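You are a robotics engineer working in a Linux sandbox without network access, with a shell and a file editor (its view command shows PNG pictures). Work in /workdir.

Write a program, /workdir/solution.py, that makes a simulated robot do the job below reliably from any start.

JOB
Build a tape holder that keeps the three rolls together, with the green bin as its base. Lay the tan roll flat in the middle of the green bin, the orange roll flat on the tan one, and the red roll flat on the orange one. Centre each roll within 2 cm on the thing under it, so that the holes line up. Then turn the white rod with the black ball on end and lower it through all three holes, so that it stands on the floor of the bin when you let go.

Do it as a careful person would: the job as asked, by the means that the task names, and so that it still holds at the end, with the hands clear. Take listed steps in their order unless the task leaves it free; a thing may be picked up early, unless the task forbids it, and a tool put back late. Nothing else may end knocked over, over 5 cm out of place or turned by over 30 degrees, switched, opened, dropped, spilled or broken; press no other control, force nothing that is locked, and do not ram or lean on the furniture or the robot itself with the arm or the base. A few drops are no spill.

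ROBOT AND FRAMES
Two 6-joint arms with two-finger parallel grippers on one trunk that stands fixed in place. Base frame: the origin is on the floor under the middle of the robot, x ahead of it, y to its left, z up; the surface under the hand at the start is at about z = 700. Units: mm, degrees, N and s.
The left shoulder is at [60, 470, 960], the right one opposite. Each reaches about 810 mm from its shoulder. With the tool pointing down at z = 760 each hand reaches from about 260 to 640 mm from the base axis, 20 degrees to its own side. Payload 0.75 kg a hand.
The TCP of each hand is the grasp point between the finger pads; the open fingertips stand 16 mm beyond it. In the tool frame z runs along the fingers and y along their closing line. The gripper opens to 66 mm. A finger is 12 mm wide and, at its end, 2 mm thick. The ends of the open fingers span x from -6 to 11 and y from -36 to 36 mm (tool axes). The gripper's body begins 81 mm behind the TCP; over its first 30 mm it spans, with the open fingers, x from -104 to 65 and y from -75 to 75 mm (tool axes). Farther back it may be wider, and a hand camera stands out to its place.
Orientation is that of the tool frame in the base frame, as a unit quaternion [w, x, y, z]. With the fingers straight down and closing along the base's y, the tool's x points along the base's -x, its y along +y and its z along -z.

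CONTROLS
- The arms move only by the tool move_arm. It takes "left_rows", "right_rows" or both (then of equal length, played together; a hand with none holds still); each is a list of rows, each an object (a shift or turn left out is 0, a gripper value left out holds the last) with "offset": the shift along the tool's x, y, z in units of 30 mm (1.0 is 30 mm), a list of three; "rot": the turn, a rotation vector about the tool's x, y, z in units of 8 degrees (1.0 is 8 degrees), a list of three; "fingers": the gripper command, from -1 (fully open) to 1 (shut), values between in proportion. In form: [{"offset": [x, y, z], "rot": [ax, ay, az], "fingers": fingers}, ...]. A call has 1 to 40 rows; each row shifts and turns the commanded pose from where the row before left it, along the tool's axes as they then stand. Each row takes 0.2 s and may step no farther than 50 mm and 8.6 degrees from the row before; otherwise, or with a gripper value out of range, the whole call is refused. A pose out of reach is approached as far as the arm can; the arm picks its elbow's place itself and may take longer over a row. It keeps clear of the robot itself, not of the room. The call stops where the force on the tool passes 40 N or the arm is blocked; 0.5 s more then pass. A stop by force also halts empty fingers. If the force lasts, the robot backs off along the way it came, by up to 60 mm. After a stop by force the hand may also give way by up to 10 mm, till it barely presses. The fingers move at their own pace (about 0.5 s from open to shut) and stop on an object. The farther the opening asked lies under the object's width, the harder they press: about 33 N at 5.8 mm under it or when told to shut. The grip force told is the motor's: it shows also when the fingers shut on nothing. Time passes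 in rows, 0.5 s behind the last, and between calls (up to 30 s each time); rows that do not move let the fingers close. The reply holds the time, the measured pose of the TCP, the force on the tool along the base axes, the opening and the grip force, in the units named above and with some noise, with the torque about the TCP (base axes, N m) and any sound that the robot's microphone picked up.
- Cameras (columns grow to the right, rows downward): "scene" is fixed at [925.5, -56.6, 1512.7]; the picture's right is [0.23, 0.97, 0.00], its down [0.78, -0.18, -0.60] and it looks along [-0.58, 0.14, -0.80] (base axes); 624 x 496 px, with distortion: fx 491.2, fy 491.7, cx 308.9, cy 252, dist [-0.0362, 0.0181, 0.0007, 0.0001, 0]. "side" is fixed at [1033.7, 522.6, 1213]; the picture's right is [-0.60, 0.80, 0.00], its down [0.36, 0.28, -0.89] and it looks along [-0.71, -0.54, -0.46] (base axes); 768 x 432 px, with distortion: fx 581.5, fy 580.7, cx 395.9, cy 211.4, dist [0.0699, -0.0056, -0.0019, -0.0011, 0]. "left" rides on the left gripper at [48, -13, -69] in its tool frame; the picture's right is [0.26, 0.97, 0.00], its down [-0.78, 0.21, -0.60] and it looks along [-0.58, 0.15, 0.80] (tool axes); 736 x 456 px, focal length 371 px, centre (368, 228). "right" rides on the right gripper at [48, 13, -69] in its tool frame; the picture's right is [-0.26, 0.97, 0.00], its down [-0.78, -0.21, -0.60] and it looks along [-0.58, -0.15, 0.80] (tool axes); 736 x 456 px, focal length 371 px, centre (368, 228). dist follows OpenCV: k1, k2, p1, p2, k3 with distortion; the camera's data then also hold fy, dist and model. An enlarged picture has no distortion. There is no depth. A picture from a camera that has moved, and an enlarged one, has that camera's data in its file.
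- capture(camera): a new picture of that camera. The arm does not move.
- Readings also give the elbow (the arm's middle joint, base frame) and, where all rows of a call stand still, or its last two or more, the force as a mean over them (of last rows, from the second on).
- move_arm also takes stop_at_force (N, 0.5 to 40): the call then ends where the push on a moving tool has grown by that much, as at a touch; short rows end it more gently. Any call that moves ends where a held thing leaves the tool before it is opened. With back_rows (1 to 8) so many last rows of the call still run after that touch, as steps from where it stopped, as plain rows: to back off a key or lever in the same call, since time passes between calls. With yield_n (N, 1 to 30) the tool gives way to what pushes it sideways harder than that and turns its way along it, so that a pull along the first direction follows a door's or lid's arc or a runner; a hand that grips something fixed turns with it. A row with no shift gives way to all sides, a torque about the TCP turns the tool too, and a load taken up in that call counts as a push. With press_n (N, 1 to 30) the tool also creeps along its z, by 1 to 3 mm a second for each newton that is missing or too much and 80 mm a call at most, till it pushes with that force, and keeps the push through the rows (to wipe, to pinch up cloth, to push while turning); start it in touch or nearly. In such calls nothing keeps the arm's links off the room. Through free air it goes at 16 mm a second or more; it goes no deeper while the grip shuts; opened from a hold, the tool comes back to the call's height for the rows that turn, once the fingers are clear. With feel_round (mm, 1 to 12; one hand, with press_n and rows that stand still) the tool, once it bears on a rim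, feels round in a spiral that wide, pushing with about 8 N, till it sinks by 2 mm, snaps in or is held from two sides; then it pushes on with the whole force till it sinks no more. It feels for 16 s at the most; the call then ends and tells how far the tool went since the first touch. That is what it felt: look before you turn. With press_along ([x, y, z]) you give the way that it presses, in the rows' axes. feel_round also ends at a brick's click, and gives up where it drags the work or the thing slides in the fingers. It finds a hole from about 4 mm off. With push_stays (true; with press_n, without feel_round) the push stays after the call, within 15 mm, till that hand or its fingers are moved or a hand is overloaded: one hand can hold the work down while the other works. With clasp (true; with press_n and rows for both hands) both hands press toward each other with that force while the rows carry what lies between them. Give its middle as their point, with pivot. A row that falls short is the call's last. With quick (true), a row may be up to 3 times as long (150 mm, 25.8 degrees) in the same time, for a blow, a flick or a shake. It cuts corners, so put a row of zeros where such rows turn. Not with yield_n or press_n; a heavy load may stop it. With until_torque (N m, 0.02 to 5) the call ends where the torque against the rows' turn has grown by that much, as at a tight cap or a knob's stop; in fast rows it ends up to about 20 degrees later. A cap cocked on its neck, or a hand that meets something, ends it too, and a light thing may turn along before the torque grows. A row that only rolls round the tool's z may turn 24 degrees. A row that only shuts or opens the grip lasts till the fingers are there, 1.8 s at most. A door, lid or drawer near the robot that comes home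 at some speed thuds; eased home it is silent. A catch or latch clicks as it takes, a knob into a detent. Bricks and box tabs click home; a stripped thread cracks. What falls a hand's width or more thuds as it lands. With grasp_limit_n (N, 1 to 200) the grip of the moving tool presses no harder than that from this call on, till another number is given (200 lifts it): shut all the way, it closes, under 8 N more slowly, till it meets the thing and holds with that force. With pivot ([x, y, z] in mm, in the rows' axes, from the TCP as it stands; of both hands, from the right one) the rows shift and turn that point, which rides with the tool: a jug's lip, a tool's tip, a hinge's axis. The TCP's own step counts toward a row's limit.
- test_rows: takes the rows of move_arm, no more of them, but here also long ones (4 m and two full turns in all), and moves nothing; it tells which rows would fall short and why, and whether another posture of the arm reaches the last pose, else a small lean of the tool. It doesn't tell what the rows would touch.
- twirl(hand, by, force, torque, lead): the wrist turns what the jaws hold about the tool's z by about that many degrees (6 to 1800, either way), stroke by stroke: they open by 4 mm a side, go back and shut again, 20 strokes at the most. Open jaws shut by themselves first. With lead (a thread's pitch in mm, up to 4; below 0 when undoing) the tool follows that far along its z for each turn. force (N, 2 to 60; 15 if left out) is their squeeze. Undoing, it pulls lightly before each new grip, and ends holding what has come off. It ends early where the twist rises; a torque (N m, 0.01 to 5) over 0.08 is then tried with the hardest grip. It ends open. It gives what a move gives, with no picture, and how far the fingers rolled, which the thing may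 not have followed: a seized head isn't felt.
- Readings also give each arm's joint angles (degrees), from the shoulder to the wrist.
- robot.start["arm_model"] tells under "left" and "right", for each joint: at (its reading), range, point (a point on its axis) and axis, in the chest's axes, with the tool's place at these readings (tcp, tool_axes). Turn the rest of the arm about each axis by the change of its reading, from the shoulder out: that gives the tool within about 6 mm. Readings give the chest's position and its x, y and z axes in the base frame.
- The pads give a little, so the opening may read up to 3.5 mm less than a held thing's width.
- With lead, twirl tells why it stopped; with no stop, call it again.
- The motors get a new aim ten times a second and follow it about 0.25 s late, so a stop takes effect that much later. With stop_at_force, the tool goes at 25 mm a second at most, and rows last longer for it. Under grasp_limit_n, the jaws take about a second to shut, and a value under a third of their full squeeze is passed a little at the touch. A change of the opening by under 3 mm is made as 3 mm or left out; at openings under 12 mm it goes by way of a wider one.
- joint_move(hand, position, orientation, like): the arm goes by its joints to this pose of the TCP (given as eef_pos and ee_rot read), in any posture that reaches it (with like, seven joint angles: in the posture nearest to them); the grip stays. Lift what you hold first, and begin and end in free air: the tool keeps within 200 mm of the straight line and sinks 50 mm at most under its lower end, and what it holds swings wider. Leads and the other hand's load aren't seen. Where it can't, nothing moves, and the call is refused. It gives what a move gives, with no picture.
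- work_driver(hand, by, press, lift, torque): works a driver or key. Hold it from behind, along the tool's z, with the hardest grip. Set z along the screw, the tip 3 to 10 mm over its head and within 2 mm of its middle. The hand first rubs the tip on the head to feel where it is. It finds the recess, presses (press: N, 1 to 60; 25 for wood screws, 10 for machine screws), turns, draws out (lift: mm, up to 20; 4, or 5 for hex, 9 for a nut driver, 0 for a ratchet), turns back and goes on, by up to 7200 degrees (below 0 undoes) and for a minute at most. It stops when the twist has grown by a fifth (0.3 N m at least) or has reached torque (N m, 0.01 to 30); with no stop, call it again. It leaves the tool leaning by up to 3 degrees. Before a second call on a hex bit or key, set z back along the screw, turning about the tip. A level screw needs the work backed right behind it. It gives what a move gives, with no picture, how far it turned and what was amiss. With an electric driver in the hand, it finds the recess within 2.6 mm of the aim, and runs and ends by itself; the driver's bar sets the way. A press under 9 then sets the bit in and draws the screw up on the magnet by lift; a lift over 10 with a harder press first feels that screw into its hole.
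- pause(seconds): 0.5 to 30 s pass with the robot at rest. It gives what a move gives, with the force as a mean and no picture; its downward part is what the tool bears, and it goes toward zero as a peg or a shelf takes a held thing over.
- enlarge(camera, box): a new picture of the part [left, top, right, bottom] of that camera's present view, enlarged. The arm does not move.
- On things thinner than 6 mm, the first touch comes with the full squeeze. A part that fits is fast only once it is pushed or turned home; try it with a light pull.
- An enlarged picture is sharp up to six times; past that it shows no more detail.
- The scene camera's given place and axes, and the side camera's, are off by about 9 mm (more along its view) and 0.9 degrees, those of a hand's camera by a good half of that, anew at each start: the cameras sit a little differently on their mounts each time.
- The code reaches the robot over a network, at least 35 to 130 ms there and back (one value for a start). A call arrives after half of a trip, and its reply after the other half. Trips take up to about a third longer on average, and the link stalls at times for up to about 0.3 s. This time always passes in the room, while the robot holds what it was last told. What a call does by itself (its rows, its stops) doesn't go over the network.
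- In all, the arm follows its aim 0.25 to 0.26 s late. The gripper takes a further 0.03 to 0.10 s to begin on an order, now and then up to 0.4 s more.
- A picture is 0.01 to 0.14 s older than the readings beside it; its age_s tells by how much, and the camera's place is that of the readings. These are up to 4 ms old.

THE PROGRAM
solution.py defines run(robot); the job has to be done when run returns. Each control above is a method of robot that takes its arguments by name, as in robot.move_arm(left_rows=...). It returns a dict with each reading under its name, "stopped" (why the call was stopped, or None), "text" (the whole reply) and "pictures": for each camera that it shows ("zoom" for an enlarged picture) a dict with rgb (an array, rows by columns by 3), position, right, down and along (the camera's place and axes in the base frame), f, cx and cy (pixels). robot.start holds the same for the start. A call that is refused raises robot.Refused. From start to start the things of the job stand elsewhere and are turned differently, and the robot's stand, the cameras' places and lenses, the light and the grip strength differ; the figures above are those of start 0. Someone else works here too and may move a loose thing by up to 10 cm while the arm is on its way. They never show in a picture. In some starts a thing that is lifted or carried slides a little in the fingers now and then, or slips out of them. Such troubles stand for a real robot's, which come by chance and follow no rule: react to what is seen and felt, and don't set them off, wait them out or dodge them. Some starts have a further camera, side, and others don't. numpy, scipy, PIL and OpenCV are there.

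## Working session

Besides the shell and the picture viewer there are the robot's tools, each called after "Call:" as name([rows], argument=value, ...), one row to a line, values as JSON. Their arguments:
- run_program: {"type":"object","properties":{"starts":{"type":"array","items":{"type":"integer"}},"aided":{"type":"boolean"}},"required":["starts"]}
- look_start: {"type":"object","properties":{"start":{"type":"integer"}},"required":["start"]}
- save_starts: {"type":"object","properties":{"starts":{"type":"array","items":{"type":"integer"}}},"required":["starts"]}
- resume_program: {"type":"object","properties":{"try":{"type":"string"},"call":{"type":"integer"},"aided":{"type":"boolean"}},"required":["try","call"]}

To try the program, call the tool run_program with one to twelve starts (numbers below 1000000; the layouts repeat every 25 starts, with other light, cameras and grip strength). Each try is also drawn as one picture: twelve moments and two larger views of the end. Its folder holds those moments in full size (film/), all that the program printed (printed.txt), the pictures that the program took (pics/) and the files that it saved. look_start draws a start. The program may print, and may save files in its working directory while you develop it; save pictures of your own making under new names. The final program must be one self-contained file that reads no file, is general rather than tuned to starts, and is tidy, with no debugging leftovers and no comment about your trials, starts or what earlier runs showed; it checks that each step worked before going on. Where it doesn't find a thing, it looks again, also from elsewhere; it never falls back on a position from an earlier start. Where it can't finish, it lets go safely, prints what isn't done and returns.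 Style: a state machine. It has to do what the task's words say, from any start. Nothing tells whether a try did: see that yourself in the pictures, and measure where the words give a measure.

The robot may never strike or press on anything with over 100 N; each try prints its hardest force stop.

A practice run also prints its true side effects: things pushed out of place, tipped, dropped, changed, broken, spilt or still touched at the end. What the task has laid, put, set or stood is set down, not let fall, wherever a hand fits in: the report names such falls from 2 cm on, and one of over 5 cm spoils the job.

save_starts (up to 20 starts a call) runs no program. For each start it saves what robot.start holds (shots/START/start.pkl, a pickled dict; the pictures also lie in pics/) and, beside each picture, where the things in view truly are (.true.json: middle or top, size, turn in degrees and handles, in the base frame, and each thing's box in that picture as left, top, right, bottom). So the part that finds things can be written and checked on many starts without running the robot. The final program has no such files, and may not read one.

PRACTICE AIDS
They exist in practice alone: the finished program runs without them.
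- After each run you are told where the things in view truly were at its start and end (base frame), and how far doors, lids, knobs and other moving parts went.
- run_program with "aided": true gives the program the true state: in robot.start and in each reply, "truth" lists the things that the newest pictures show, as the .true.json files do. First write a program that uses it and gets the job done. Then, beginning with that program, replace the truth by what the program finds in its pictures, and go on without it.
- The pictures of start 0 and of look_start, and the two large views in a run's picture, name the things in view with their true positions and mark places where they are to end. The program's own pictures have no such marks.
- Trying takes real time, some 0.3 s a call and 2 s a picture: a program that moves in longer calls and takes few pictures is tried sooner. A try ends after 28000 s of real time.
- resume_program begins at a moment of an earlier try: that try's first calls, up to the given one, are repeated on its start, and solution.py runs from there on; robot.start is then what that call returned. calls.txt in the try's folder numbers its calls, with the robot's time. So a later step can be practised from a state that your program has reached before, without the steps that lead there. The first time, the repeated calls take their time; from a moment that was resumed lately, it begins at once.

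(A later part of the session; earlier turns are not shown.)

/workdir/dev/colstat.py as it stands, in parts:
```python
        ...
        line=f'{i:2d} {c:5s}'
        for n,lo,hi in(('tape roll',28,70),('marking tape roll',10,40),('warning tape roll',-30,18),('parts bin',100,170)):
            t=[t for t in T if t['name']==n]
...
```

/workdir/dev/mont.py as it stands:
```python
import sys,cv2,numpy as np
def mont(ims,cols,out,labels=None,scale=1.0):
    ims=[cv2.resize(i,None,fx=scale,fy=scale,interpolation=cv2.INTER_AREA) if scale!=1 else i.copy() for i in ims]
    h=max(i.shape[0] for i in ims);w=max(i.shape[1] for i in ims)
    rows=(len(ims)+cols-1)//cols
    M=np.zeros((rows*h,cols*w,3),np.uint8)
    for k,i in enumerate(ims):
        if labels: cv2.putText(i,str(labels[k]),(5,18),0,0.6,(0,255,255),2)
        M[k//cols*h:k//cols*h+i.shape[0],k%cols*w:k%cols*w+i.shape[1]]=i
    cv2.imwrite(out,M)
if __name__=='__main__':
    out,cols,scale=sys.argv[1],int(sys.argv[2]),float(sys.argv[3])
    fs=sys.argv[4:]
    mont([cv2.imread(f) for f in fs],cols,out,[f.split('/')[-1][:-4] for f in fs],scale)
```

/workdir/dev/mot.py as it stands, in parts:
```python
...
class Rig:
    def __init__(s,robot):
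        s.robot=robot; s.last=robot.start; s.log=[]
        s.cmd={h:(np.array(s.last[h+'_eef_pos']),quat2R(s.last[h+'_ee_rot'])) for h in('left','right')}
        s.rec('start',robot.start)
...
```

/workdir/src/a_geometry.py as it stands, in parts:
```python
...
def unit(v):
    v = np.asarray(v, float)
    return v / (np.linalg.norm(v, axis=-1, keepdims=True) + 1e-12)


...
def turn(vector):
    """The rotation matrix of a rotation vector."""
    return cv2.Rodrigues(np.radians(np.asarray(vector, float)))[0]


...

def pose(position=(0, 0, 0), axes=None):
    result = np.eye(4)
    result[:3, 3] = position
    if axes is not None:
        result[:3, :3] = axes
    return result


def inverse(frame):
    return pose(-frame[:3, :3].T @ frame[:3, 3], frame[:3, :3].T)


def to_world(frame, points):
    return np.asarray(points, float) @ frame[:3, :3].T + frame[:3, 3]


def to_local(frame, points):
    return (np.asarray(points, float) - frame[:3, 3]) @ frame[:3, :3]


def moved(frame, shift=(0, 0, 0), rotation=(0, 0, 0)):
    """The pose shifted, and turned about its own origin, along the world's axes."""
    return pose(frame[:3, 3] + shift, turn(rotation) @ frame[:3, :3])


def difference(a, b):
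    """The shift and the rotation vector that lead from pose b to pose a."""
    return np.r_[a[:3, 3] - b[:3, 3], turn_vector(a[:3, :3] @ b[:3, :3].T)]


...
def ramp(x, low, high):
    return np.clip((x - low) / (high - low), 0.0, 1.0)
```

```bash
cd /workdir && cat > src/b_views.py <<'E'

# ---------------------------------------------------------------- pictures

TABLE_COLOUR = np.array([0.59, 0.925, 1.0])
# Hue ramps up between the first two numbers and down between the next two;
# the last two are the ramp of the saturation.
HUES = {
    "red": (-28, -18, 10, 16, 0.18, 0.30),
    "orange": (11, 17, 32, 38, 0.22, 0.34),
    "tan": (30, 36, 66, 85, 0.14, 0.26),
    "warm": (-28, -18, 66, 85, 0.16, 0.28),
    "green": (105, 122, 158, 172, 0.25, 0.40),
    "table": (170, 180, 205, 220, 0.12, 0.22),
}


def colour_balance(rgb):
    """Channel gains that take a camera's colour cast out, judged by the table."""
    small = rgb[::4, ::4].astype(np.float32) / 255
    hue, sat, val = cv2.split(cv2.cvtColor(small, cv2.COLOR_RGB2HSV))
    table = (hue > 176) & (hue < 206) & (sat > 0.2) & (sat < 0.6) & (val > 0.4) & (val < 0.97)
    if table.mean() < 0.04:
        return np.ones(3, np.float32)
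    gains = TABLE_COLOUR / np.median(small[table], axis=0)
    return np.clip(gains / gains[1], 0.85, 1.18).astype(np.float32)


def camera_pose(picture):
    axes = np.array([picture["right"], picture["down"], picture["along"]], float).T
    return pose(picture["position"], Rotation.from_matrix(axes).as_matrix())


class Body:
    """Anything with a pose that a fit may adjust."""

    def __init__(self, frame):
        self.pose = np.array(frame, float)

    @property
    def position(self):
        return self.pose[:3, 3]


class View:
    """A picture whose camera sits at `mount` on `body`."""

    def __init__(self, picture, body, gains, mount=None):
        self.body = body
        self.on_hand = mount is not None
        self.mount = mount if self.on_hand else np.eye(4)
        self.focal = np.array([picture["f"], picture.get("fy", picture["f"])], float)
        self.centre = np.array([picture["cx"], picture["cy"]], float) - 0.5
        self.dist = picture.get("dist")
        raw = np.asarray(picture["rgb"], np.float32) / 255
        self.rgb = cv2.GaussianBlur(raw, (0, 0), 0.8) * gains
        self.size = np.array(self.rgb.shape[1::-1])
        self.maps = {}

    @property
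    def camera(self):
        return self.body.pose @ self.mount

    def project(self, points):
        local = to_local(self.camera, points)
        flat = local[..., :2] / np.maximum(local[..., 2:], 1.0)
        if self.dist is not None:
            k1, k2, p1, p2, k3 = self.dist
            x, y = np.moveaxis(np.clip(flat, -1.5, 1.5), -1, 0)
            r = x * x + y * y
            s = 1 + r * (k1 + r * (k2 + r * k3))
            flat = np.stack([x * s + 2 * p1 * x * y + p2 * (r + 2 * x * x),
                             y * s + 2 * p2 * x * y + p1 * (r + 2 * y * y)], -1)
        return flat * self.focal + self.centre

    def depth(self, points):
        return to_local(self.camera, points)[..., 2]

    def shows(self, points, margin=3):
        pixels = self.project(points)
        inside = np.all((pixels > margin) & (pixels < self.size - 1 - margin), axis=-1)
        return inside & (self.depth(points) > 15)

    def likeness(self, colour):
        """For each pixel, how well it matches the named colour, from 0 to 1."""
        if colour not in self.maps:
            hue, sat, val = cv2.split(cv2.cvtColor(self.rgb, cv2.COLOR_RGB2HSV))
            if colour == "white":
                match = ramp(-sat, -0.28, -0.16) * ramp(val, 0.38, 0.55)
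            elif colour == "black":
                match = ramp(-val, -0.42, -0.28) * ramp(-sat * val, -0.16, -0.10)
            else:
                a, b, c, d, pale, strong = HUES[colour]
                hue = np.where(hue > 300, hue - 360, hue)
                match = (ramp(hue, a, b) * ramp(-hue, -d, -c) * ramp(sat, pale, strong)
                         * ramp(sat * val, 0.03, 0.07))
            self.maps[colour] = match.astype(np.float32)
        return self.maps[colour]

    @staticmethod
    def sample(image, pixels, border=cv2.BORDER_REPLICATE):
        return cv2.remap(image, pixels.astype(np.float32), None, cv2.INTER_LINEAR, borderMode=border)


# ---------------------------------------------------------------- the things

class Edges:
    """Points on a thing's edges, with the edges' directions and the way to their coloured side."""

    def __init__(self):
        self.parts = []

    def add(self, points, along, inward, colour, crease=0, keep=True):
        """crease: 0 for an outline, 1 for a fold that is brighter on the inward side."""
        points = np.asarray(points, float)
        keep = np.broadcast_to(keep, len(points))
        self.parts.append([np.broadcast_to(a, points.shape)[keep] for a in (points, along, inward)]
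                          + [np.full(keep.sum(), colour, "U8"), np.full(keep.sum(), crease)])

    def line(self, a, b, count, inward, colour, crease=0):
        a, b = np.asarray(a, float), np.asarray(b, float)
        share = (np.arange(count)[:, None] + 0.5) / count
        self.add(a + share * (b - a), unit(b - a), inward, colour, crease)

    def flanks(self, eye, axis, radius, low, high, count, colour):
        """The two straight outlines of a cylinder about `axis` through the origin."""
        across = eye - (eye @ axis) * axis
        if np.linalg.norm(across) < 1.1 * radius:
            return
        cos = radius / np.linalg.norm(across)
        for side in (-1, 1):
            out = cos * unit(across) + side * np.sqrt(1 - cos * cos) * np.cross(axis, unit(across))
            self.line(radius * out + low * axis, radius * out + high * axis, count, -out, colour)

    def arrays(self):
        return [np.concatenate(column) for column in zip(*self.parts)]


class Roll(Body):
    """A roll of tape; its z is its axis and its origin its middle."""

    OUTER, CORE, HOLE = 54.7, 40.8, 38.0
    WALL_MIDDLE = 46.0
    radius = 55.0

    def __init__(self, colour, height):
        super().__init__(np.eye(4))
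        self.name = colour + " roll"
        self.colour = colour
        self.half = height / 2

    def edges(self, eye):
        angles = np.linspace(0, 2 * np.pi, 72, endpoint=False)
        out = np.stack([np.cos(angles), np.sin(angles), 0 * angles], -1)
        along = np.cross(UP, out)
        face = UP * self.half * np.sign(eye[2])
        facing = unit(eye - self.OUTER * out)
        side_seen = np.sum(facing * out, axis=1)
        edges = Edges()
        edges.add(self.OUTER * out - face, along, face, "warm", keep=side_seen > 0.05)
        edges.flanks(eye, UP, self.OUTER, -self.half + 3, self.half - 3, 8, "warm")
        if abs(eye[2]) > self.half + 8:
            edges.add(self.CORE * out + face, along, out, "warm")
            edges.add(self.OUTER * out + face, along, -out, "warm", keep=side_seen < -0.02)
            edges.add(self.OUTER * out + face, along, -out, "warm", 1, keep=side_seen > 0.1)
        else:
            edges.add(self.OUTER * out + face, along, -face, "warm", keep=side_seen > 0.05)
        return edges

    def solid(self, points):
        radius = np.hypot(points[..., 0], points[..., 1])
        return (radius < self.OUTER - 1) & (radius > self.HOLE) & (abs(points[..., 2]) < self.half - 1)


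class Bin(Body):
    """The open bin; its x is its long axis and its origin the middle of its underside."""

    LIP = np.array([85.5, 65.5])
    BODY = np.array([79.7, 59.7])
    INSIDE = np.array([75.0, 55.0])
    RIM_Z, LIP_Z, FLOOR_Z = 59.5, 46.0, 6.0
    name, colour, radius = "green bin", "green", 108.0

    def __init__(self):
        super().__init__(np.eye(4))

    def edges(self, eye):
        edges = Edges()
        for axis, sign in itertools.product((0, 1), (-1, 1)):
            out = np.eye(3)[axis] * sign
            along = np.eye(3)[1 - axis]

            def level(half, z, inward, crease=0):
                middle, reach = out * half[axis] + UP * z, along * (half[1 - axis] - 7)
                edges.line(middle - reach, middle + reach, 22 if axis else 16, inward, "green", crease)

            if eye @ out < self.LIP[axis]:
                level(self.LIP, self.RIM_Z, -out)
            else:
                level(self.BODY, 0.5, UP)
                level(self.LIP, self.LIP_Z, UP, 2)
            if eye @ out < self.INSIDE[axis] - 25:
                level(self.INSIDE, self.RIM_Z - 0.8, out, 1)
                level(self.INSIDE, self.FLOOR_Z, -out, 3)
        for sx, sy in itertools.product((-1, 1), repeat=2):
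            corner = np.r_[(self.BODY - 0.3) * (sx, sy), 0]
            if (eye[0] * sx > self.BODY[0]) != (eye[1] * sy > self.BODY[1]):
                edges.line(corner + 4 * UP, corner + 40 * UP, 6, -corner, "green")
        return edges

    def solid(self, points):
        flat, z = abs(points[..., :2]), points[..., 2]
        outer = np.where(z[..., None] > self.LIP_Z + 1, self.LIP, self.BODY) - 1
        hollow = np.all(flat < self.INSIDE + 0.5, axis=-1) & (z > self.FLOOR_Z - 1)
        return np.all(flat < outer, axis=-1) & (z > 1) & (z < self.RIM_Z - 1) & ~hollow


class Rod(Body):
    """The rod; its x points from the yoke to the ball and its origin is its middle."""

    HALF, TUBE, BALL, BALL_X, YOKE, YOKE_X = 100.0, 12.7, 21.0, 82.0, 27.0, -58.0
    name, colour, radius = "rod", "white", 105.0

    def __init__(self):
        super().__init__(np.eye(4))

    @property
    def axis(self):
        return self.pose[:3, 0]

    def point(self, x):
        return self.position + x * self.axis

    def edges(self, eye):
        axis = np.array([1.0, 0, 0])
        edges = Edges()
        edges.flanks(eye, axis, self.TUBE, self.YOKE_X + 6, self.BALL_X - 22, 30, "white")
        middle = axis * self.BALL_X
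        look = unit(eye - middle)
        cos = self.BALL / max(np.linalg.norm(eye - middle), 1.1 * self.BALL)
        first = unit(np.cross(look, axis + 1e-3))
        angles = np.linspace(0, 2 * np.pi, 48, endpoint=False)[:, None]
        ring = np.cos(angles) * first + np.sin(angles) * np.cross(look, first)
        out = cos * look + np.sqrt(1 - cos * cos) * ring
        edges.add(middle + self.BALL * out, np.cross(look, ring), -ring, "black", keep=abs(out[:, 0]) < 0.72)
        return edges

    def solid(self, points):
        x, radius = points[..., 0], np.hypot(points[..., 1], points[..., 2])
        return (((abs(x) < self.HALF) & (radius < self.TUBE - 1))
                | ((x > -self.HALF) & (x < self.YOKE_X) & (radius < self.YOKE - 5))
                | (np.hypot(x - self.BALL_X, radius) < self.BALL - 1))


# ---------------------------------------------------------------- fitting models to pictures

def hidden(points, eye, solids):
    """Which of the points have one of the solids between them and the eye."""
    steps = np.r_[np.arange(3, 120, 3.0), np.arange(120, 420, 10.0)]
    rays = points[:, None] + unit(eye - points)[:, None] * steps[:, None]
    before = steps < np.linalg.norm(eye - points, axis=1)[:, None]
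    blocked = np.zeros(len(points), bool)
    for solid in solids:
        if np.linalg.norm(solid.position - points.mean(0)) < 400 + solid.radius:
            blocked |= np.any(solid.solid(to_local(solid.pose, rays)) & before, axis=1)
    return blocked


class Match:
    """The edges that a picture shows near where a thing's model puts them."""

    def __init__(self, view, thing, reach, others=()):
        self.view, self.thing = view, thing
        eye = view.camera[:3, 3]
        local, along, inward, colours, creases = thing.edges(to_local(thing.pose, eye)).arrays()
        points = to_world(thing.pose, local)
        keep = view.shows(points, 5)
        if keep.any():
            keep[keep] = ~hidden(points[keep], eye, [thing, *(o for o in others if o is not thing)])
        local, along, inward, colours, creases, points = (
            a[keep] for a in (local, along, inward, colours, creases, points))
        pixels = view.project(points)
        tangent = unit(view.project(to_world(thing.pose, local + 0.5 * along)) - pixels)
        normal = tangent @ [[0, 1], [-1, 0]]
        inside = view.project(to_world(thing.pose, local + 0.5 * unit(inward))) - pixels
        normal *= -np.sign(np.sum(normal * inside, axis=1))[:, None]
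        scale = view.focal[0] / view.depth(points)
        offset, found = np.zeros(len(points)), np.zeros(len(points), bool)
        for colour in set(colours):
            some = colours == colour
            offset[some], found[some] = self.search(
                pixels[some], normal[some], reach * scale[some] + 1.5, colour, creases[some])
        self.expected = len(points)
        self.local, self.normal, self.scale = local[found], normal[found], scale[found]
        self.target = (pixels + offset[:, None] * normal)[found]
        self.crease = creases[found]

    def search(self, pixels, normal, reach, colour, crease):
        """Along each normal, the offset of the edge that best fits the colours on its two sides."""
        view, gap = self.view, 3
        width = int(min(reach.max(), 110)) + gap + 1
        offsets = np.arange(-width, width + 1.0)
        line = pixels[:, None] + offsets[:, None] * normal[:, None]
        sideways = 1.5 * (normal @ [[0, 1], [-1, 0]])[:, None]

        def profile(image):
            return sum(view.sample(image, line + k * sideways) for k in (-1, 0, 1)) / 3

        rgb, like = profile(view.rgb), profile(view.likeness(colour))
        slope = np.linalg.norm(np.gradient(rgb, axis=1), axis=2)
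        inner, outer = np.roll(like, gap, 1), np.roll(like, -gap, 1)
        light = rgb.sum(2) + 0.1
        darkening = 1 - np.roll(light, -gap, 1) / np.roll(light, gap, 1)
        fold = np.minimum(inner, outer) * ramp(darkening, 0.03, 0.3) * 0.7 * (reach < 25)[:, None]
        outline = inner * np.maximum(1 - outer, 0.4 * ramp(abs(darkening), 0.1, 0.3) * (colour == "green"))
        score = np.where(crease[:, None] > 0, fold, outline) * ramp(slope, 0.004, 0.02)
        if view.on_hand and colour != "black":
            score *= 1 - np.roll(profile(view.likeness("black")), -gap - 1, 1)
        peak = (slope >= np.roll(slope, 1, 1)) & (slope > np.roll(slope, -1, 1))
        seen = np.all((line > gap) & (line < view.size - 1 - gap), axis=2)
        score *= peak & seen & (abs(offsets) <= np.minimum(reach, width - gap - 1)[:, None])
        rank = score * np.sqrt(slope) * (1 - 0.5 * (offsets / reach[:, None]) ** 2) * (score > 0.15)
        best = np.clip(np.argmax(rank, axis=1), 1, len(offsets) - 2)
        rows = np.arange(len(pixels))
        a, b, c = (slope[rows, best + k] for k in (-1, 0, 1))
        fine = np.clip(0.5 * (a - c) / np.minimum(a - 2 * b + c, -1e-9), -0.5, 0.5)
        return offsets[best] + fine, rank[rows, best] > 0

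    def errors(self):
        """How far each found edge lies outside the model's, in mm at the thing."""
        pixels = self.view.project(to_world(self.thing.pose, self.local))
        return np.sum((self.target - pixels) * self.normal, axis=1) / self.scale

    def slopes(self, body):
        """How the model's edges move outward as the body shifts and turns."""
        points = to_world(self.thing.pose, self.local)
        camera = self.view.camera
        local = to_local(camera, points)
        sight = np.c_[self.normal, -np.sum(self.normal * local[:, :2], axis=1) / local[:, 2]]
        push = sight @ camera[:3, :3].T
        sign = (body is self.thing) - (body is self.view.body)
        return sign * np.c_[push, np.radians(np.cross(points - body.position, push))]

    def good(self):
        return int(np.sum(abs(self.errors()) < 0.6 + 1.0 / self.scale))


class Fit:
    """Adjusts the poses of the `free` bodies till the models' edges lie on the pictures' edges.

    sights: pairs of a view and a thing in it. free: for each body, how far it may be off
    (three shifts and three turns along the world's axes). reaches: how far to search, by turns.
    """

    def __init__(self, sights, free, reaches, others=()):
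        bodies = list(free)
        priors = [body.pose.copy() for body in bodies]
        stiffness = 1 / np.concatenate([np.asarray(free[body], float) for body in bodies]) ** 2
        for reach in reaches:
            self.matches = [Match(view, thing, reach, others) for view, thing in sights]
            for narrowing in (1.0, 0.5, 0.25, 0.15):
                system = np.diag(stiffness)
                pull = stiffness * np.concatenate([difference(p, b.pose) for p, b in zip(priors, bodies)])
                for match in self.matches:
                    errors = match.errors()
                    noise = 0.3 + 0.5 / match.scale
                    spread = np.maximum(noise, reach * narrowing)
                    weights = 1 / (1 + (errors / spread) ** 2) ** 2 / (noise * spread) / 6
                    slopes = np.hstack([match.slopes(body) for body in bodies])
                    system += slopes.T @ (slopes * weights[:, None])
                    pull += slopes.T @ (errors * weights)
                for body, step in zip(bodies, np.linalg.solve(system, pull).reshape(-1, 6)):
                    body.pose = moved(body.pose, step[:3], step[3:])
        self.doubt = dict(zip(bodies, np.sqrt(np.diag(np.linalg.inv(system))).reshape(-1, 6)))

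    def good(self, thing, view=None):
        """How many of the thing's edge points lie on edges of the pictures."""
        return sum(m.good() for m in self.matches if m.thing is thing and view in (None, m.view))

    def share(self, thing, view=None):
        expected = sum(m.expected for m in self.matches if m.thing is thing and view in (None, m.view))
        return self.good(thing, view) / max(expected, 1)

E
cat > dev/common.py <<'E'
import pickle,json,glob,sys,os,time
sys.path.insert(0,'/workdir/dev')
for _f in sorted(glob.glob('/workdir/src/*.py')):
    if os.environ.get('UPTO') and os.path.basename(_f)[0]>os.environ['UPTO']: break
    exec(compile(open(_f).read(),_f,'exec'))
from mont import mont
np.set_printoptions(precision=2,suppress=True,linewidth=200)
NAMES={'tape roll':'tan','marking tape roll':'orange','warning tape roll':'red','parts bin':'bin','downrod':'rod'}
def true_things(T):
    out={}
    for t in T:
        n=NAMES.get(t['name'])
        if n is None: continue
        c=np.array(t['centre'],float);R=turn([0,0,t['yaw']])
        if n=='bin': o=Bin();o.pose=pose(c-30*UP,R)
        elif n=='rod': o=Rod();o.pose=pose(c,R)
        else: o=Roll(n,50 if n=='orange' else 48);o.pose=pose(c,R)
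        out[n]=o
    return out
def draw(view,matches,scale=1):
    im=np.clip(view.rgb[:,:,::-1]*255,0,255).astype(np.uint8).copy()
    im=cv2.resize(im,None,fx=scale,fy=scale)
    for m in matches:
        if m.view is not view: continue
        loc=m.thing.edges(to_local(m.thing.pose,view.camera[:3,3])).arrays()[0]
        for p in view.project(to_world(m.thing.pose,loc)):
            if abs(p).max()<5000: cv2.circle(im,tuple(((p+.5)*scale-.5).round().astype(int)),1,(255,0,255),-1)
        e=m.errors()
        for p,q,s in zip(m.target,e,m.scale):
            cv2.circle(im,tuple(((p+.5)*scale-.5).round().astype(int)),2,(0,255,255) if abs(q)<0.6+1/s else (0,0,255),1)
    return im
def qpose(r,h):
    q=r[h+'_ee_rot'];return pose(r[h+'_eef_pos'],Rotation.from_quat([q[1],q[2],q[3],q[0]]).as_matrix())
E
cat > dev/t1.py <<'E'
exec(open('/workdir/dev/common.py').read())
L=pickle.load(open('runs/004_start0/log.pkl','rb'))
S=L[0]['r'];T=true_things(S['truth'])
cams={c:Body(camera_pose(S['pictures'][c])) for c in('scene','side')}
G={c:colour_balance(S['pictures'][c]['rgb']) for c in S['pictures']};print(G)
Z=[e for e in L if e['tag']=='zoom'][:10]
order=['bin','tan','orange','red','rod']*2
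sights=[(View(e['r']['pictures']['zoom'],cams[e['cam']],G[e['cam']]),T[n]) for e,n in zip(Z,order)]
free={b:[9,9,9,1,1,1] for b in cams.values()}
p0={k:b.pose.copy() for k,b in {**cams,**T}.items()}
t=time.time()
F=Fit(sights,free,[25,12,6],T.values())
free.update({o:[1,1,.2,.05,.05,1] for o in T.values()})
F=Fit(sights,free,[4,2,2],T.values());print(time.time()-t)
for k,b in {**cams,**T}.items(): print(k,difference(b.pose,p0[k]),F.doubt[b])
for m in F.matches:
    e=m.errors();print(m.thing.name,m.expected,m.good(),[(int(k),int((m.crease==k).sum()),float(np.median(e[m.crease==k]).round(2))) for k in set(m.crease)])
mont([draw(v,F.matches) for v,_ in sights],3,'dev/a.png',scale=0.85)
E
python3 dev/t1.py
```

```text
{'scene': array([1.04, 1.  , 0.97], dtype=float32), 'right': array([1.01, 1.  , 0.99], dtype=float32), 'left': array([1.  , 1.  , 1.01], dtype=float32), 'side': array([1.  , 1.  , 1.01], dtype=float32)}
0.40868067741394043
scene [-1.17 -8.69 10.39  0.62 -0.21 -0.52] [1.75 2.18 1.55 0.11 0.13 0.13]
side [-4.27 -3.15 -5.33 -0.08  0.03  0.2 ] [1.35 1.53 1.15 0.06 0.07 0.13]
tan [-0.1  -0.29  0.03  0.    0.    0.  ] [0.66 0.53 0.19 0.05 0.05 1.  ]
orange [ 0.11  0.14 -0.03  0.    0.    0.  ] [0.66 0.56 0.19 0.05 0.05 1.  ]
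red [-0.28  0.09  0.06  0.    0.   -0.  ] [0.6  0.59 0.19 0.05 0.05 1.  ]
rod [ 0.07  0.11 -0.03  0.   -0.   -0.06] [0.66 0.6  0.19 0.05 0.05 0.24]
bin [ 0.22 -0.05 -0.03 -0.    0.01 -0.27] [0.49 0.48 0.17 0.05 0.05 0.22]
green bin 176 168 [(0, 88, 0.15), (1, 38, 0.03), (2, 16, 0.35), (3, 30, 0.73)]
tan roll 187 163 [(0, 141, 0.03), (1, 26, 0.04)]
orange roll 187 186 [(0, 157, 0.02), (1, 29, 0.01)]
red roll 181 171 [(0, 148, 0.02), (1, 25, 0.01)]
rod 86 56 [(0, 83, -0.31)]
green bin 187 163 [(0, 70, -0.55), (1, 38, 0.08), (2, 35, 0.29), (3, 23, 0.57)]
tan roll 190 177 [(0, 154, 0.02), (1, 28, -0.0)]
orange roll 183 177 [(0, 151, 0.01), (1, 30, 0.01)]
red roll 190 177 [(0, 151, -0.02), (1, 26, 0.01)]
rod 95 85 [(0, 86, -0.19)]
```

View /workdir/dev/a.png

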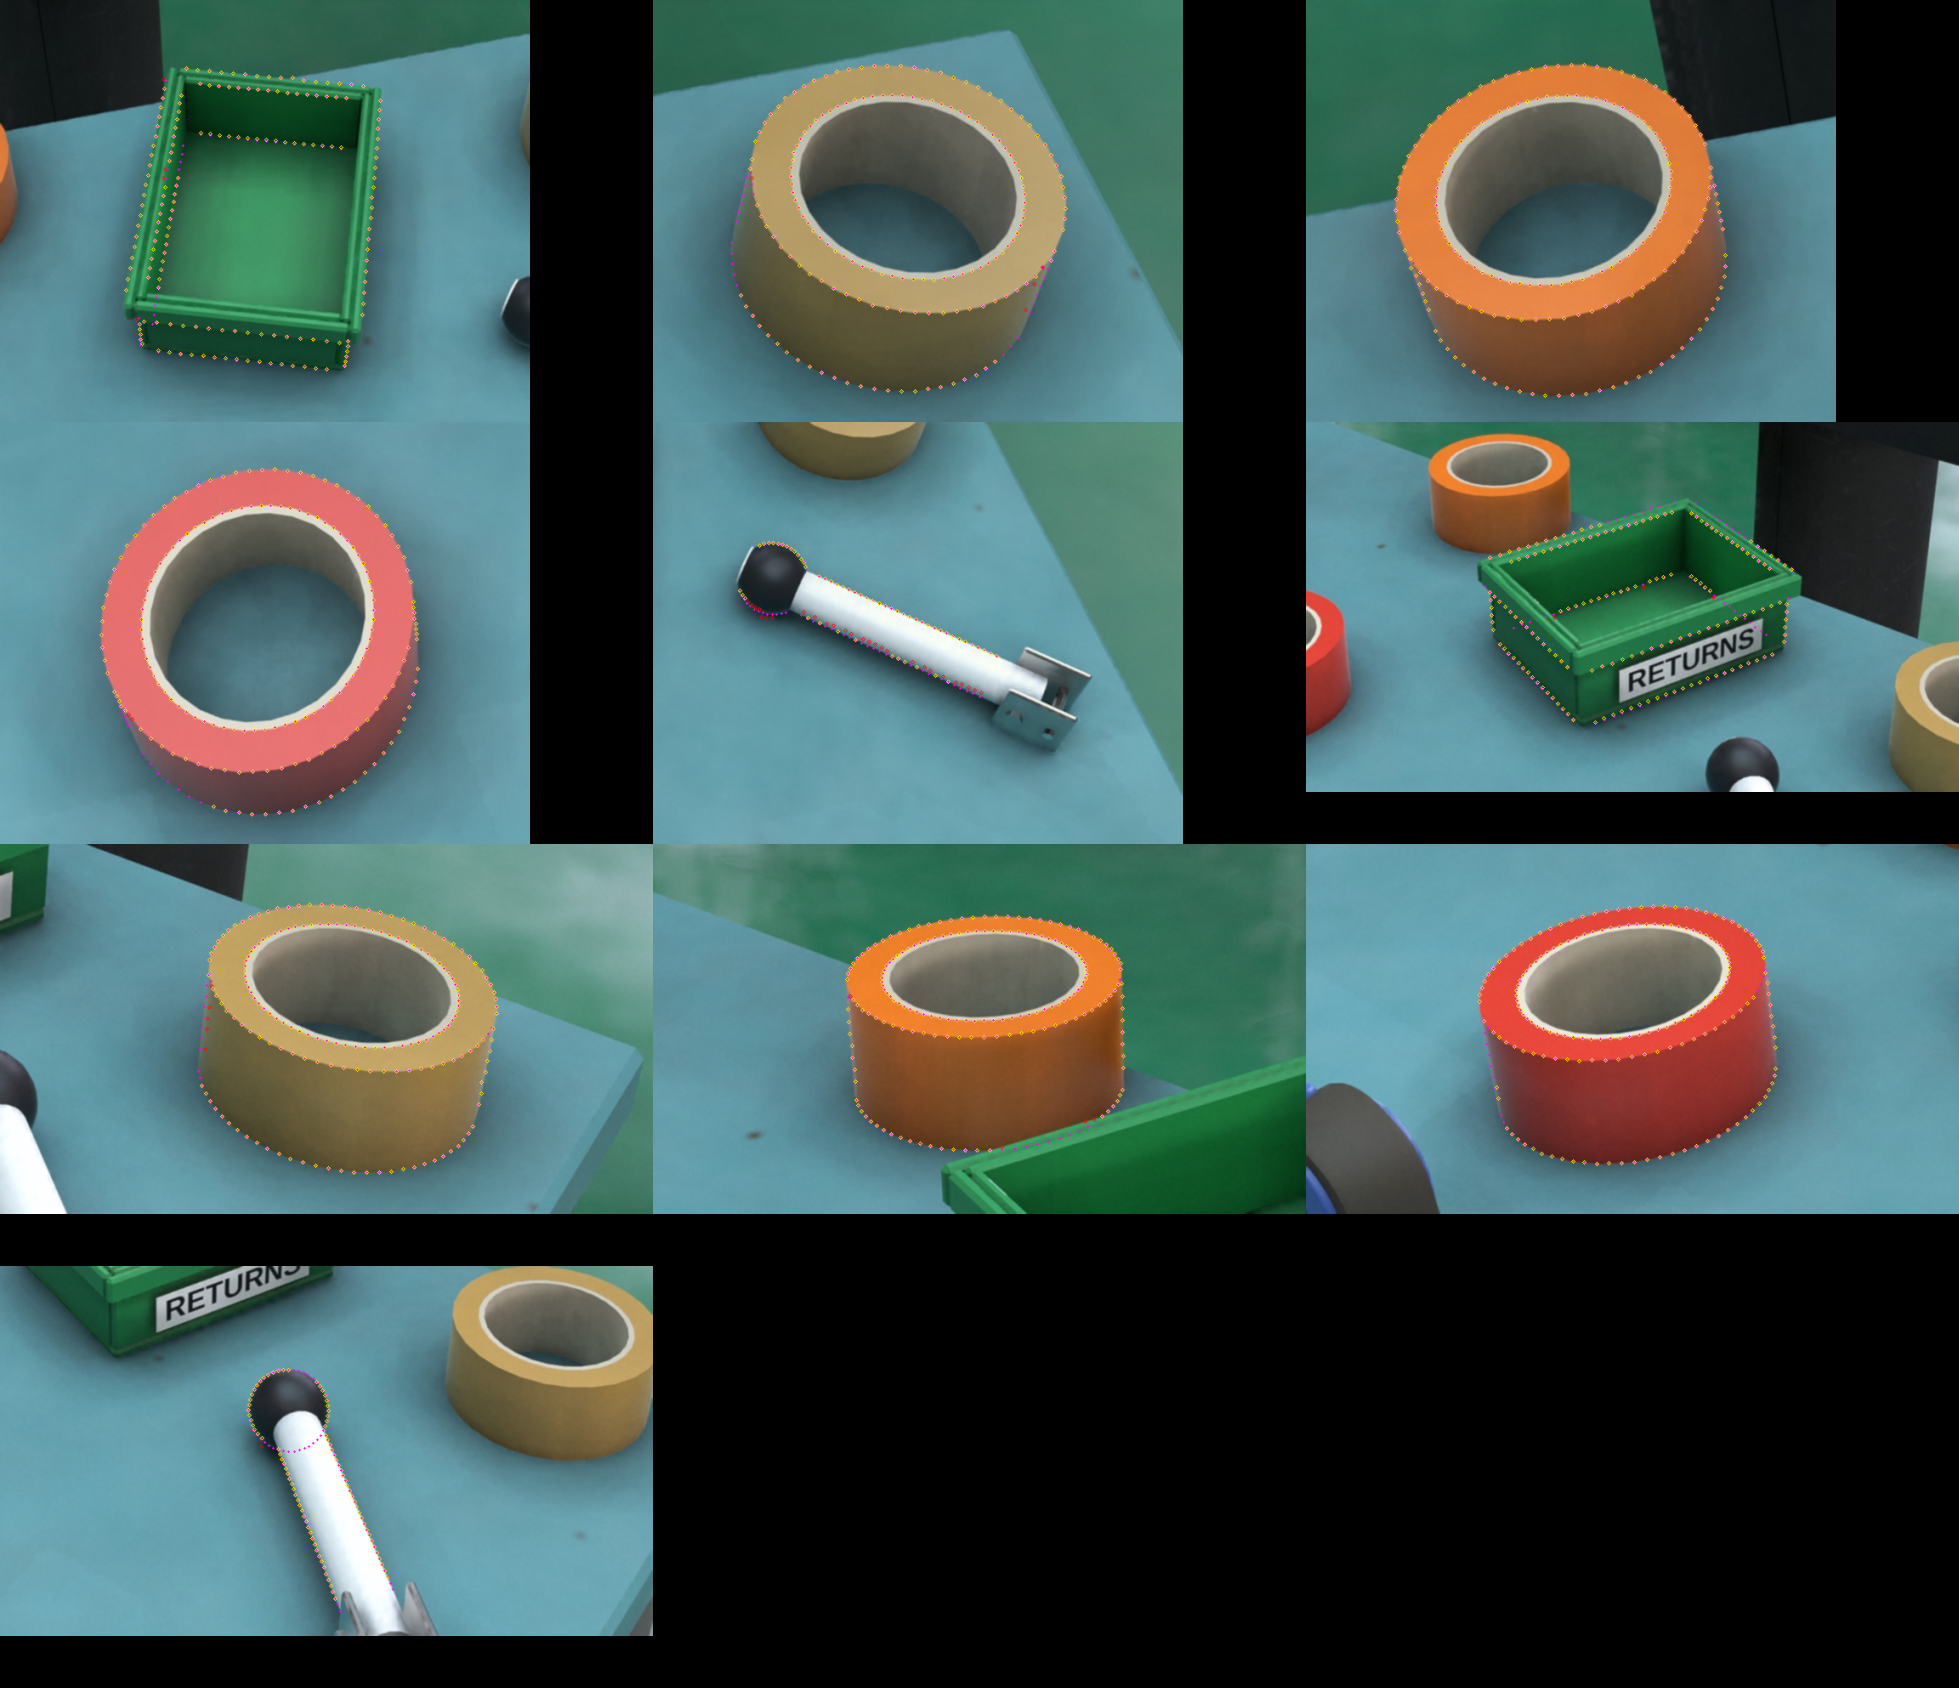

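```bash
cd /workdir && cat >> dev/t1.py <<'E'
print('----')
H=[e for e in L if e['tag']=='cap']
allm=[];ims=[];hs=[]
for e in H:
    pic=e['r']['pictures']['left'];tcp=qpose(e['last'],'left')
    mount=inverse(tcp)@camera_pose(pic)
    b=Body(tcp);v=View(pic,b,G['left'],mount)
    s=[(v,o) for o in T.values()]
    F=Fit(s,{b:[10,10,10,4,4,4]},[40,25,12,6,3,2],T.values())
    d=difference(b.pose,tcp)
    print(np.array(e['last']['left_joint angles'])[[0,1,3,4,5,6]],'world',d,'tool',np.r_[d[:3]@tcp[:3,:3],d[3:]@tcp[:3,:3]],sum(m.good() for m in F.matches),sum(m.expected for m in F.matches))
    allm+=F.matches;ims.append(draw(v,F.matches));hs+=s
print(mount)
mont(ims[:12],3,'dev/a.png',scale=0.8)
# dims
from scipy.optimize import least_squares
bodies={v.body:[3,3,3,1,1,1] for v,_ in hs};bodies.update(free)
F=Fit(hs+sights,bodies,[2,2],T.values())
for cr in range(4):
    rows=[];ys=[]
    for m in F.matches:
        if m.thing is not T['bin']: continue
        e=m.errors();sl=m.slopes(m.thing)[:,:3]@m.thing.pose[:3,:3]
        for l,q,s_,c in zip(m.local,e,sl,m.crease):
            if c!=cr or abs(q)>2: continue
            isx=abs(abs(l[0])-[85.5,75,85.5,75][cr])<.01; isy=abs(abs(l[1])-[65.5,55,65.5,55][cr])<.01
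            if not(isx or isy): continue
            rows.append([s_[0]*np.sign(l[0])*isx,s_[1]*np.sign(l[1])*isy,s_[2]]);ys.append(q)
    x=np.linalg.lstsq(np.array(rows),np.array(ys),rcond=None)[0];print(cr,len(ys),x,np.std(np.array(rows)@x-ys))
E
python3 dev/t1.py | sed -n '/----/,$p'
```

```text
----
[47.6 40.6 52.8  0.  86.5 47.6] world [ 1.86  0.94 -9.1   2.45 -2.8  -1.19] tool [-1.82  0.96  9.11 -2.45 -2.8   1.2 ] 286 512
[47.6 43.  57.6  0.  79.  47.6] world [ 1.53 -0.98 -7.35  2.17 -2.78 -1.64] tool [-1.49 -0.93  7.37 -2.16 -2.77  1.67] 211 471
[47.6 45.8 61.9  0.  71.8 47.6] world [-0.02 -0.46 -7.45  2.07 -2.57 -2.04] tool [ 0.08 -0.41  7.45 -2.05 -2.56  2.07] 176 401
[47.6 45.1 58.6 -0.2 78.5  3.2] world [ 2.19 -0.28 -9.09  2.29 -3.48 -1.79] tool [-2.11  1.28  9.02 -4.14 -0.89  1.63] 371 444
[ 47.7  44.8  58.2  -0.4  78.9 -41.6] world [ 4.19 -1.64 -9.46  1.87 -3.43 -1.82] tool [-1.97  4.35  9.32 -3.51  1.87  1.68] 312 515
[ 47.7  44.8  58.1  -0.4  79.  -86.8] world [ 4.82 -4.36 -9.43  1.66 -3.17 -1.68] tool [ 0.17  6.8   9.21 -1.12  3.46  1.56] 350 377
[47.7 44.6 57.9 -0.2 78.9 92.2] world [-1.48 -2.4  -9.18  2.44 -2.85 -2.04] tool [ 2.78 -0.91  9.15  0.27 -3.79  1.94] 267 430
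[ 47.7  44.6  57.9  -0.1  78.9 137.3] world [-1.21 -4.65 -9.41  2.08 -2.64 -1.95] tool [ 4.83  1.04  9.34  2.66 -2.13  1.87] 303 424
[48.2 29.3 89.2 -2.7 38.3  5. ] world [ 1.52 -6.19 -7.64  2.11 -3.16 -2.61] tool [-1.98 -3.37  9.15 -2.39 -0.78  3.86] 316 350
[ 47.7  65.7  15.7   0.1 113.7   2.6] world [-0.28  0.61 -8.8   2.35 -3.51 -0.66] tool [-1.67  0.14  8.67 -4.17 -0.82 -0.44] 369 440
[ 47.7  65.7  15.7   0.1 113.7   2.6] world [-0.24  0.53 -8.83  2.34 -3.5  -0.66] tool [-1.77  0.11  8.67 -4.16 -0.82 -0.45] 370 441
[ 39.6  29.5  93.   38.3  38.1 -37.4] world [ -3.16  -6.03 -12.91   2.64  -2.89  -2.35] tool [ 4.26 -1.89 13.84 -2.34  1.19  3.73] 356 402
[48.1 26.8 94.9 -3.3 30.5 50.4] world [-1.66 -7.95 -7.92  2.1  -2.58 -2.8 ] tool [ 4.67 -5.    9.05 -0.89 -1.39  4.02] 315 406
[48.1 26.8 94.7 -3.5 30.6 50.5] world [-1.35 -8.24 -7.58  2.2  -2.65 -2.7 ] tool [ 4.3  -5.39  8.92 -1.01 -1.49  3.99] 372 406
[48.1 26.8 94.7 -3.5 30.6 50.5] world [-1.38 -8.24 -7.52  2.21 -2.66 -2.7 ] tool [ 4.3  -5.39  8.88 -1.01 -1.49  4.  ] 303 404
[48.  26.7 94.4 -3.2 30.7 50.4] world [-1.01 -8.12 -7.37  2.22 -2.58 -2.65] tool [ 3.94 -5.24  8.85 -1.03 -1.41  3.95] 337 403
[48.1 26.4 95.2 -3.3 30.1 50.6] world [-1.29 -8.08 -7.64  2.2  -2.6  -2.72] tool [ 4.29 -5.15  8.97 -0.98 -1.42  4.  ] 318 407
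[48.2 25.7 95.  -3.4 30.8 50.6] world [-1.31 -8.33 -7.67  2.21 -2.59 -2.65] tool [ 4.36 -5.32  9.09 -1.01 -1.41  3.96] 333 402
[[  0.26  -0.78  -0.58  48.22]
 [  0.97   0.2    0.15 -12.23]
 [ -0.    -0.6    0.8  -69.54]
 [  0.     0.     0.     1.  ]]
0 839 [ 0.36  0.42 -0.84] 0.23075838759644124
1 842 [ 0.04  0.12 -0.16] 0.25704210105961633
2 51 [0.94 1.79 0.72] 0.06838258598916853
3 721 [0.1  0.05 1.12] 0.18010724676399564
```

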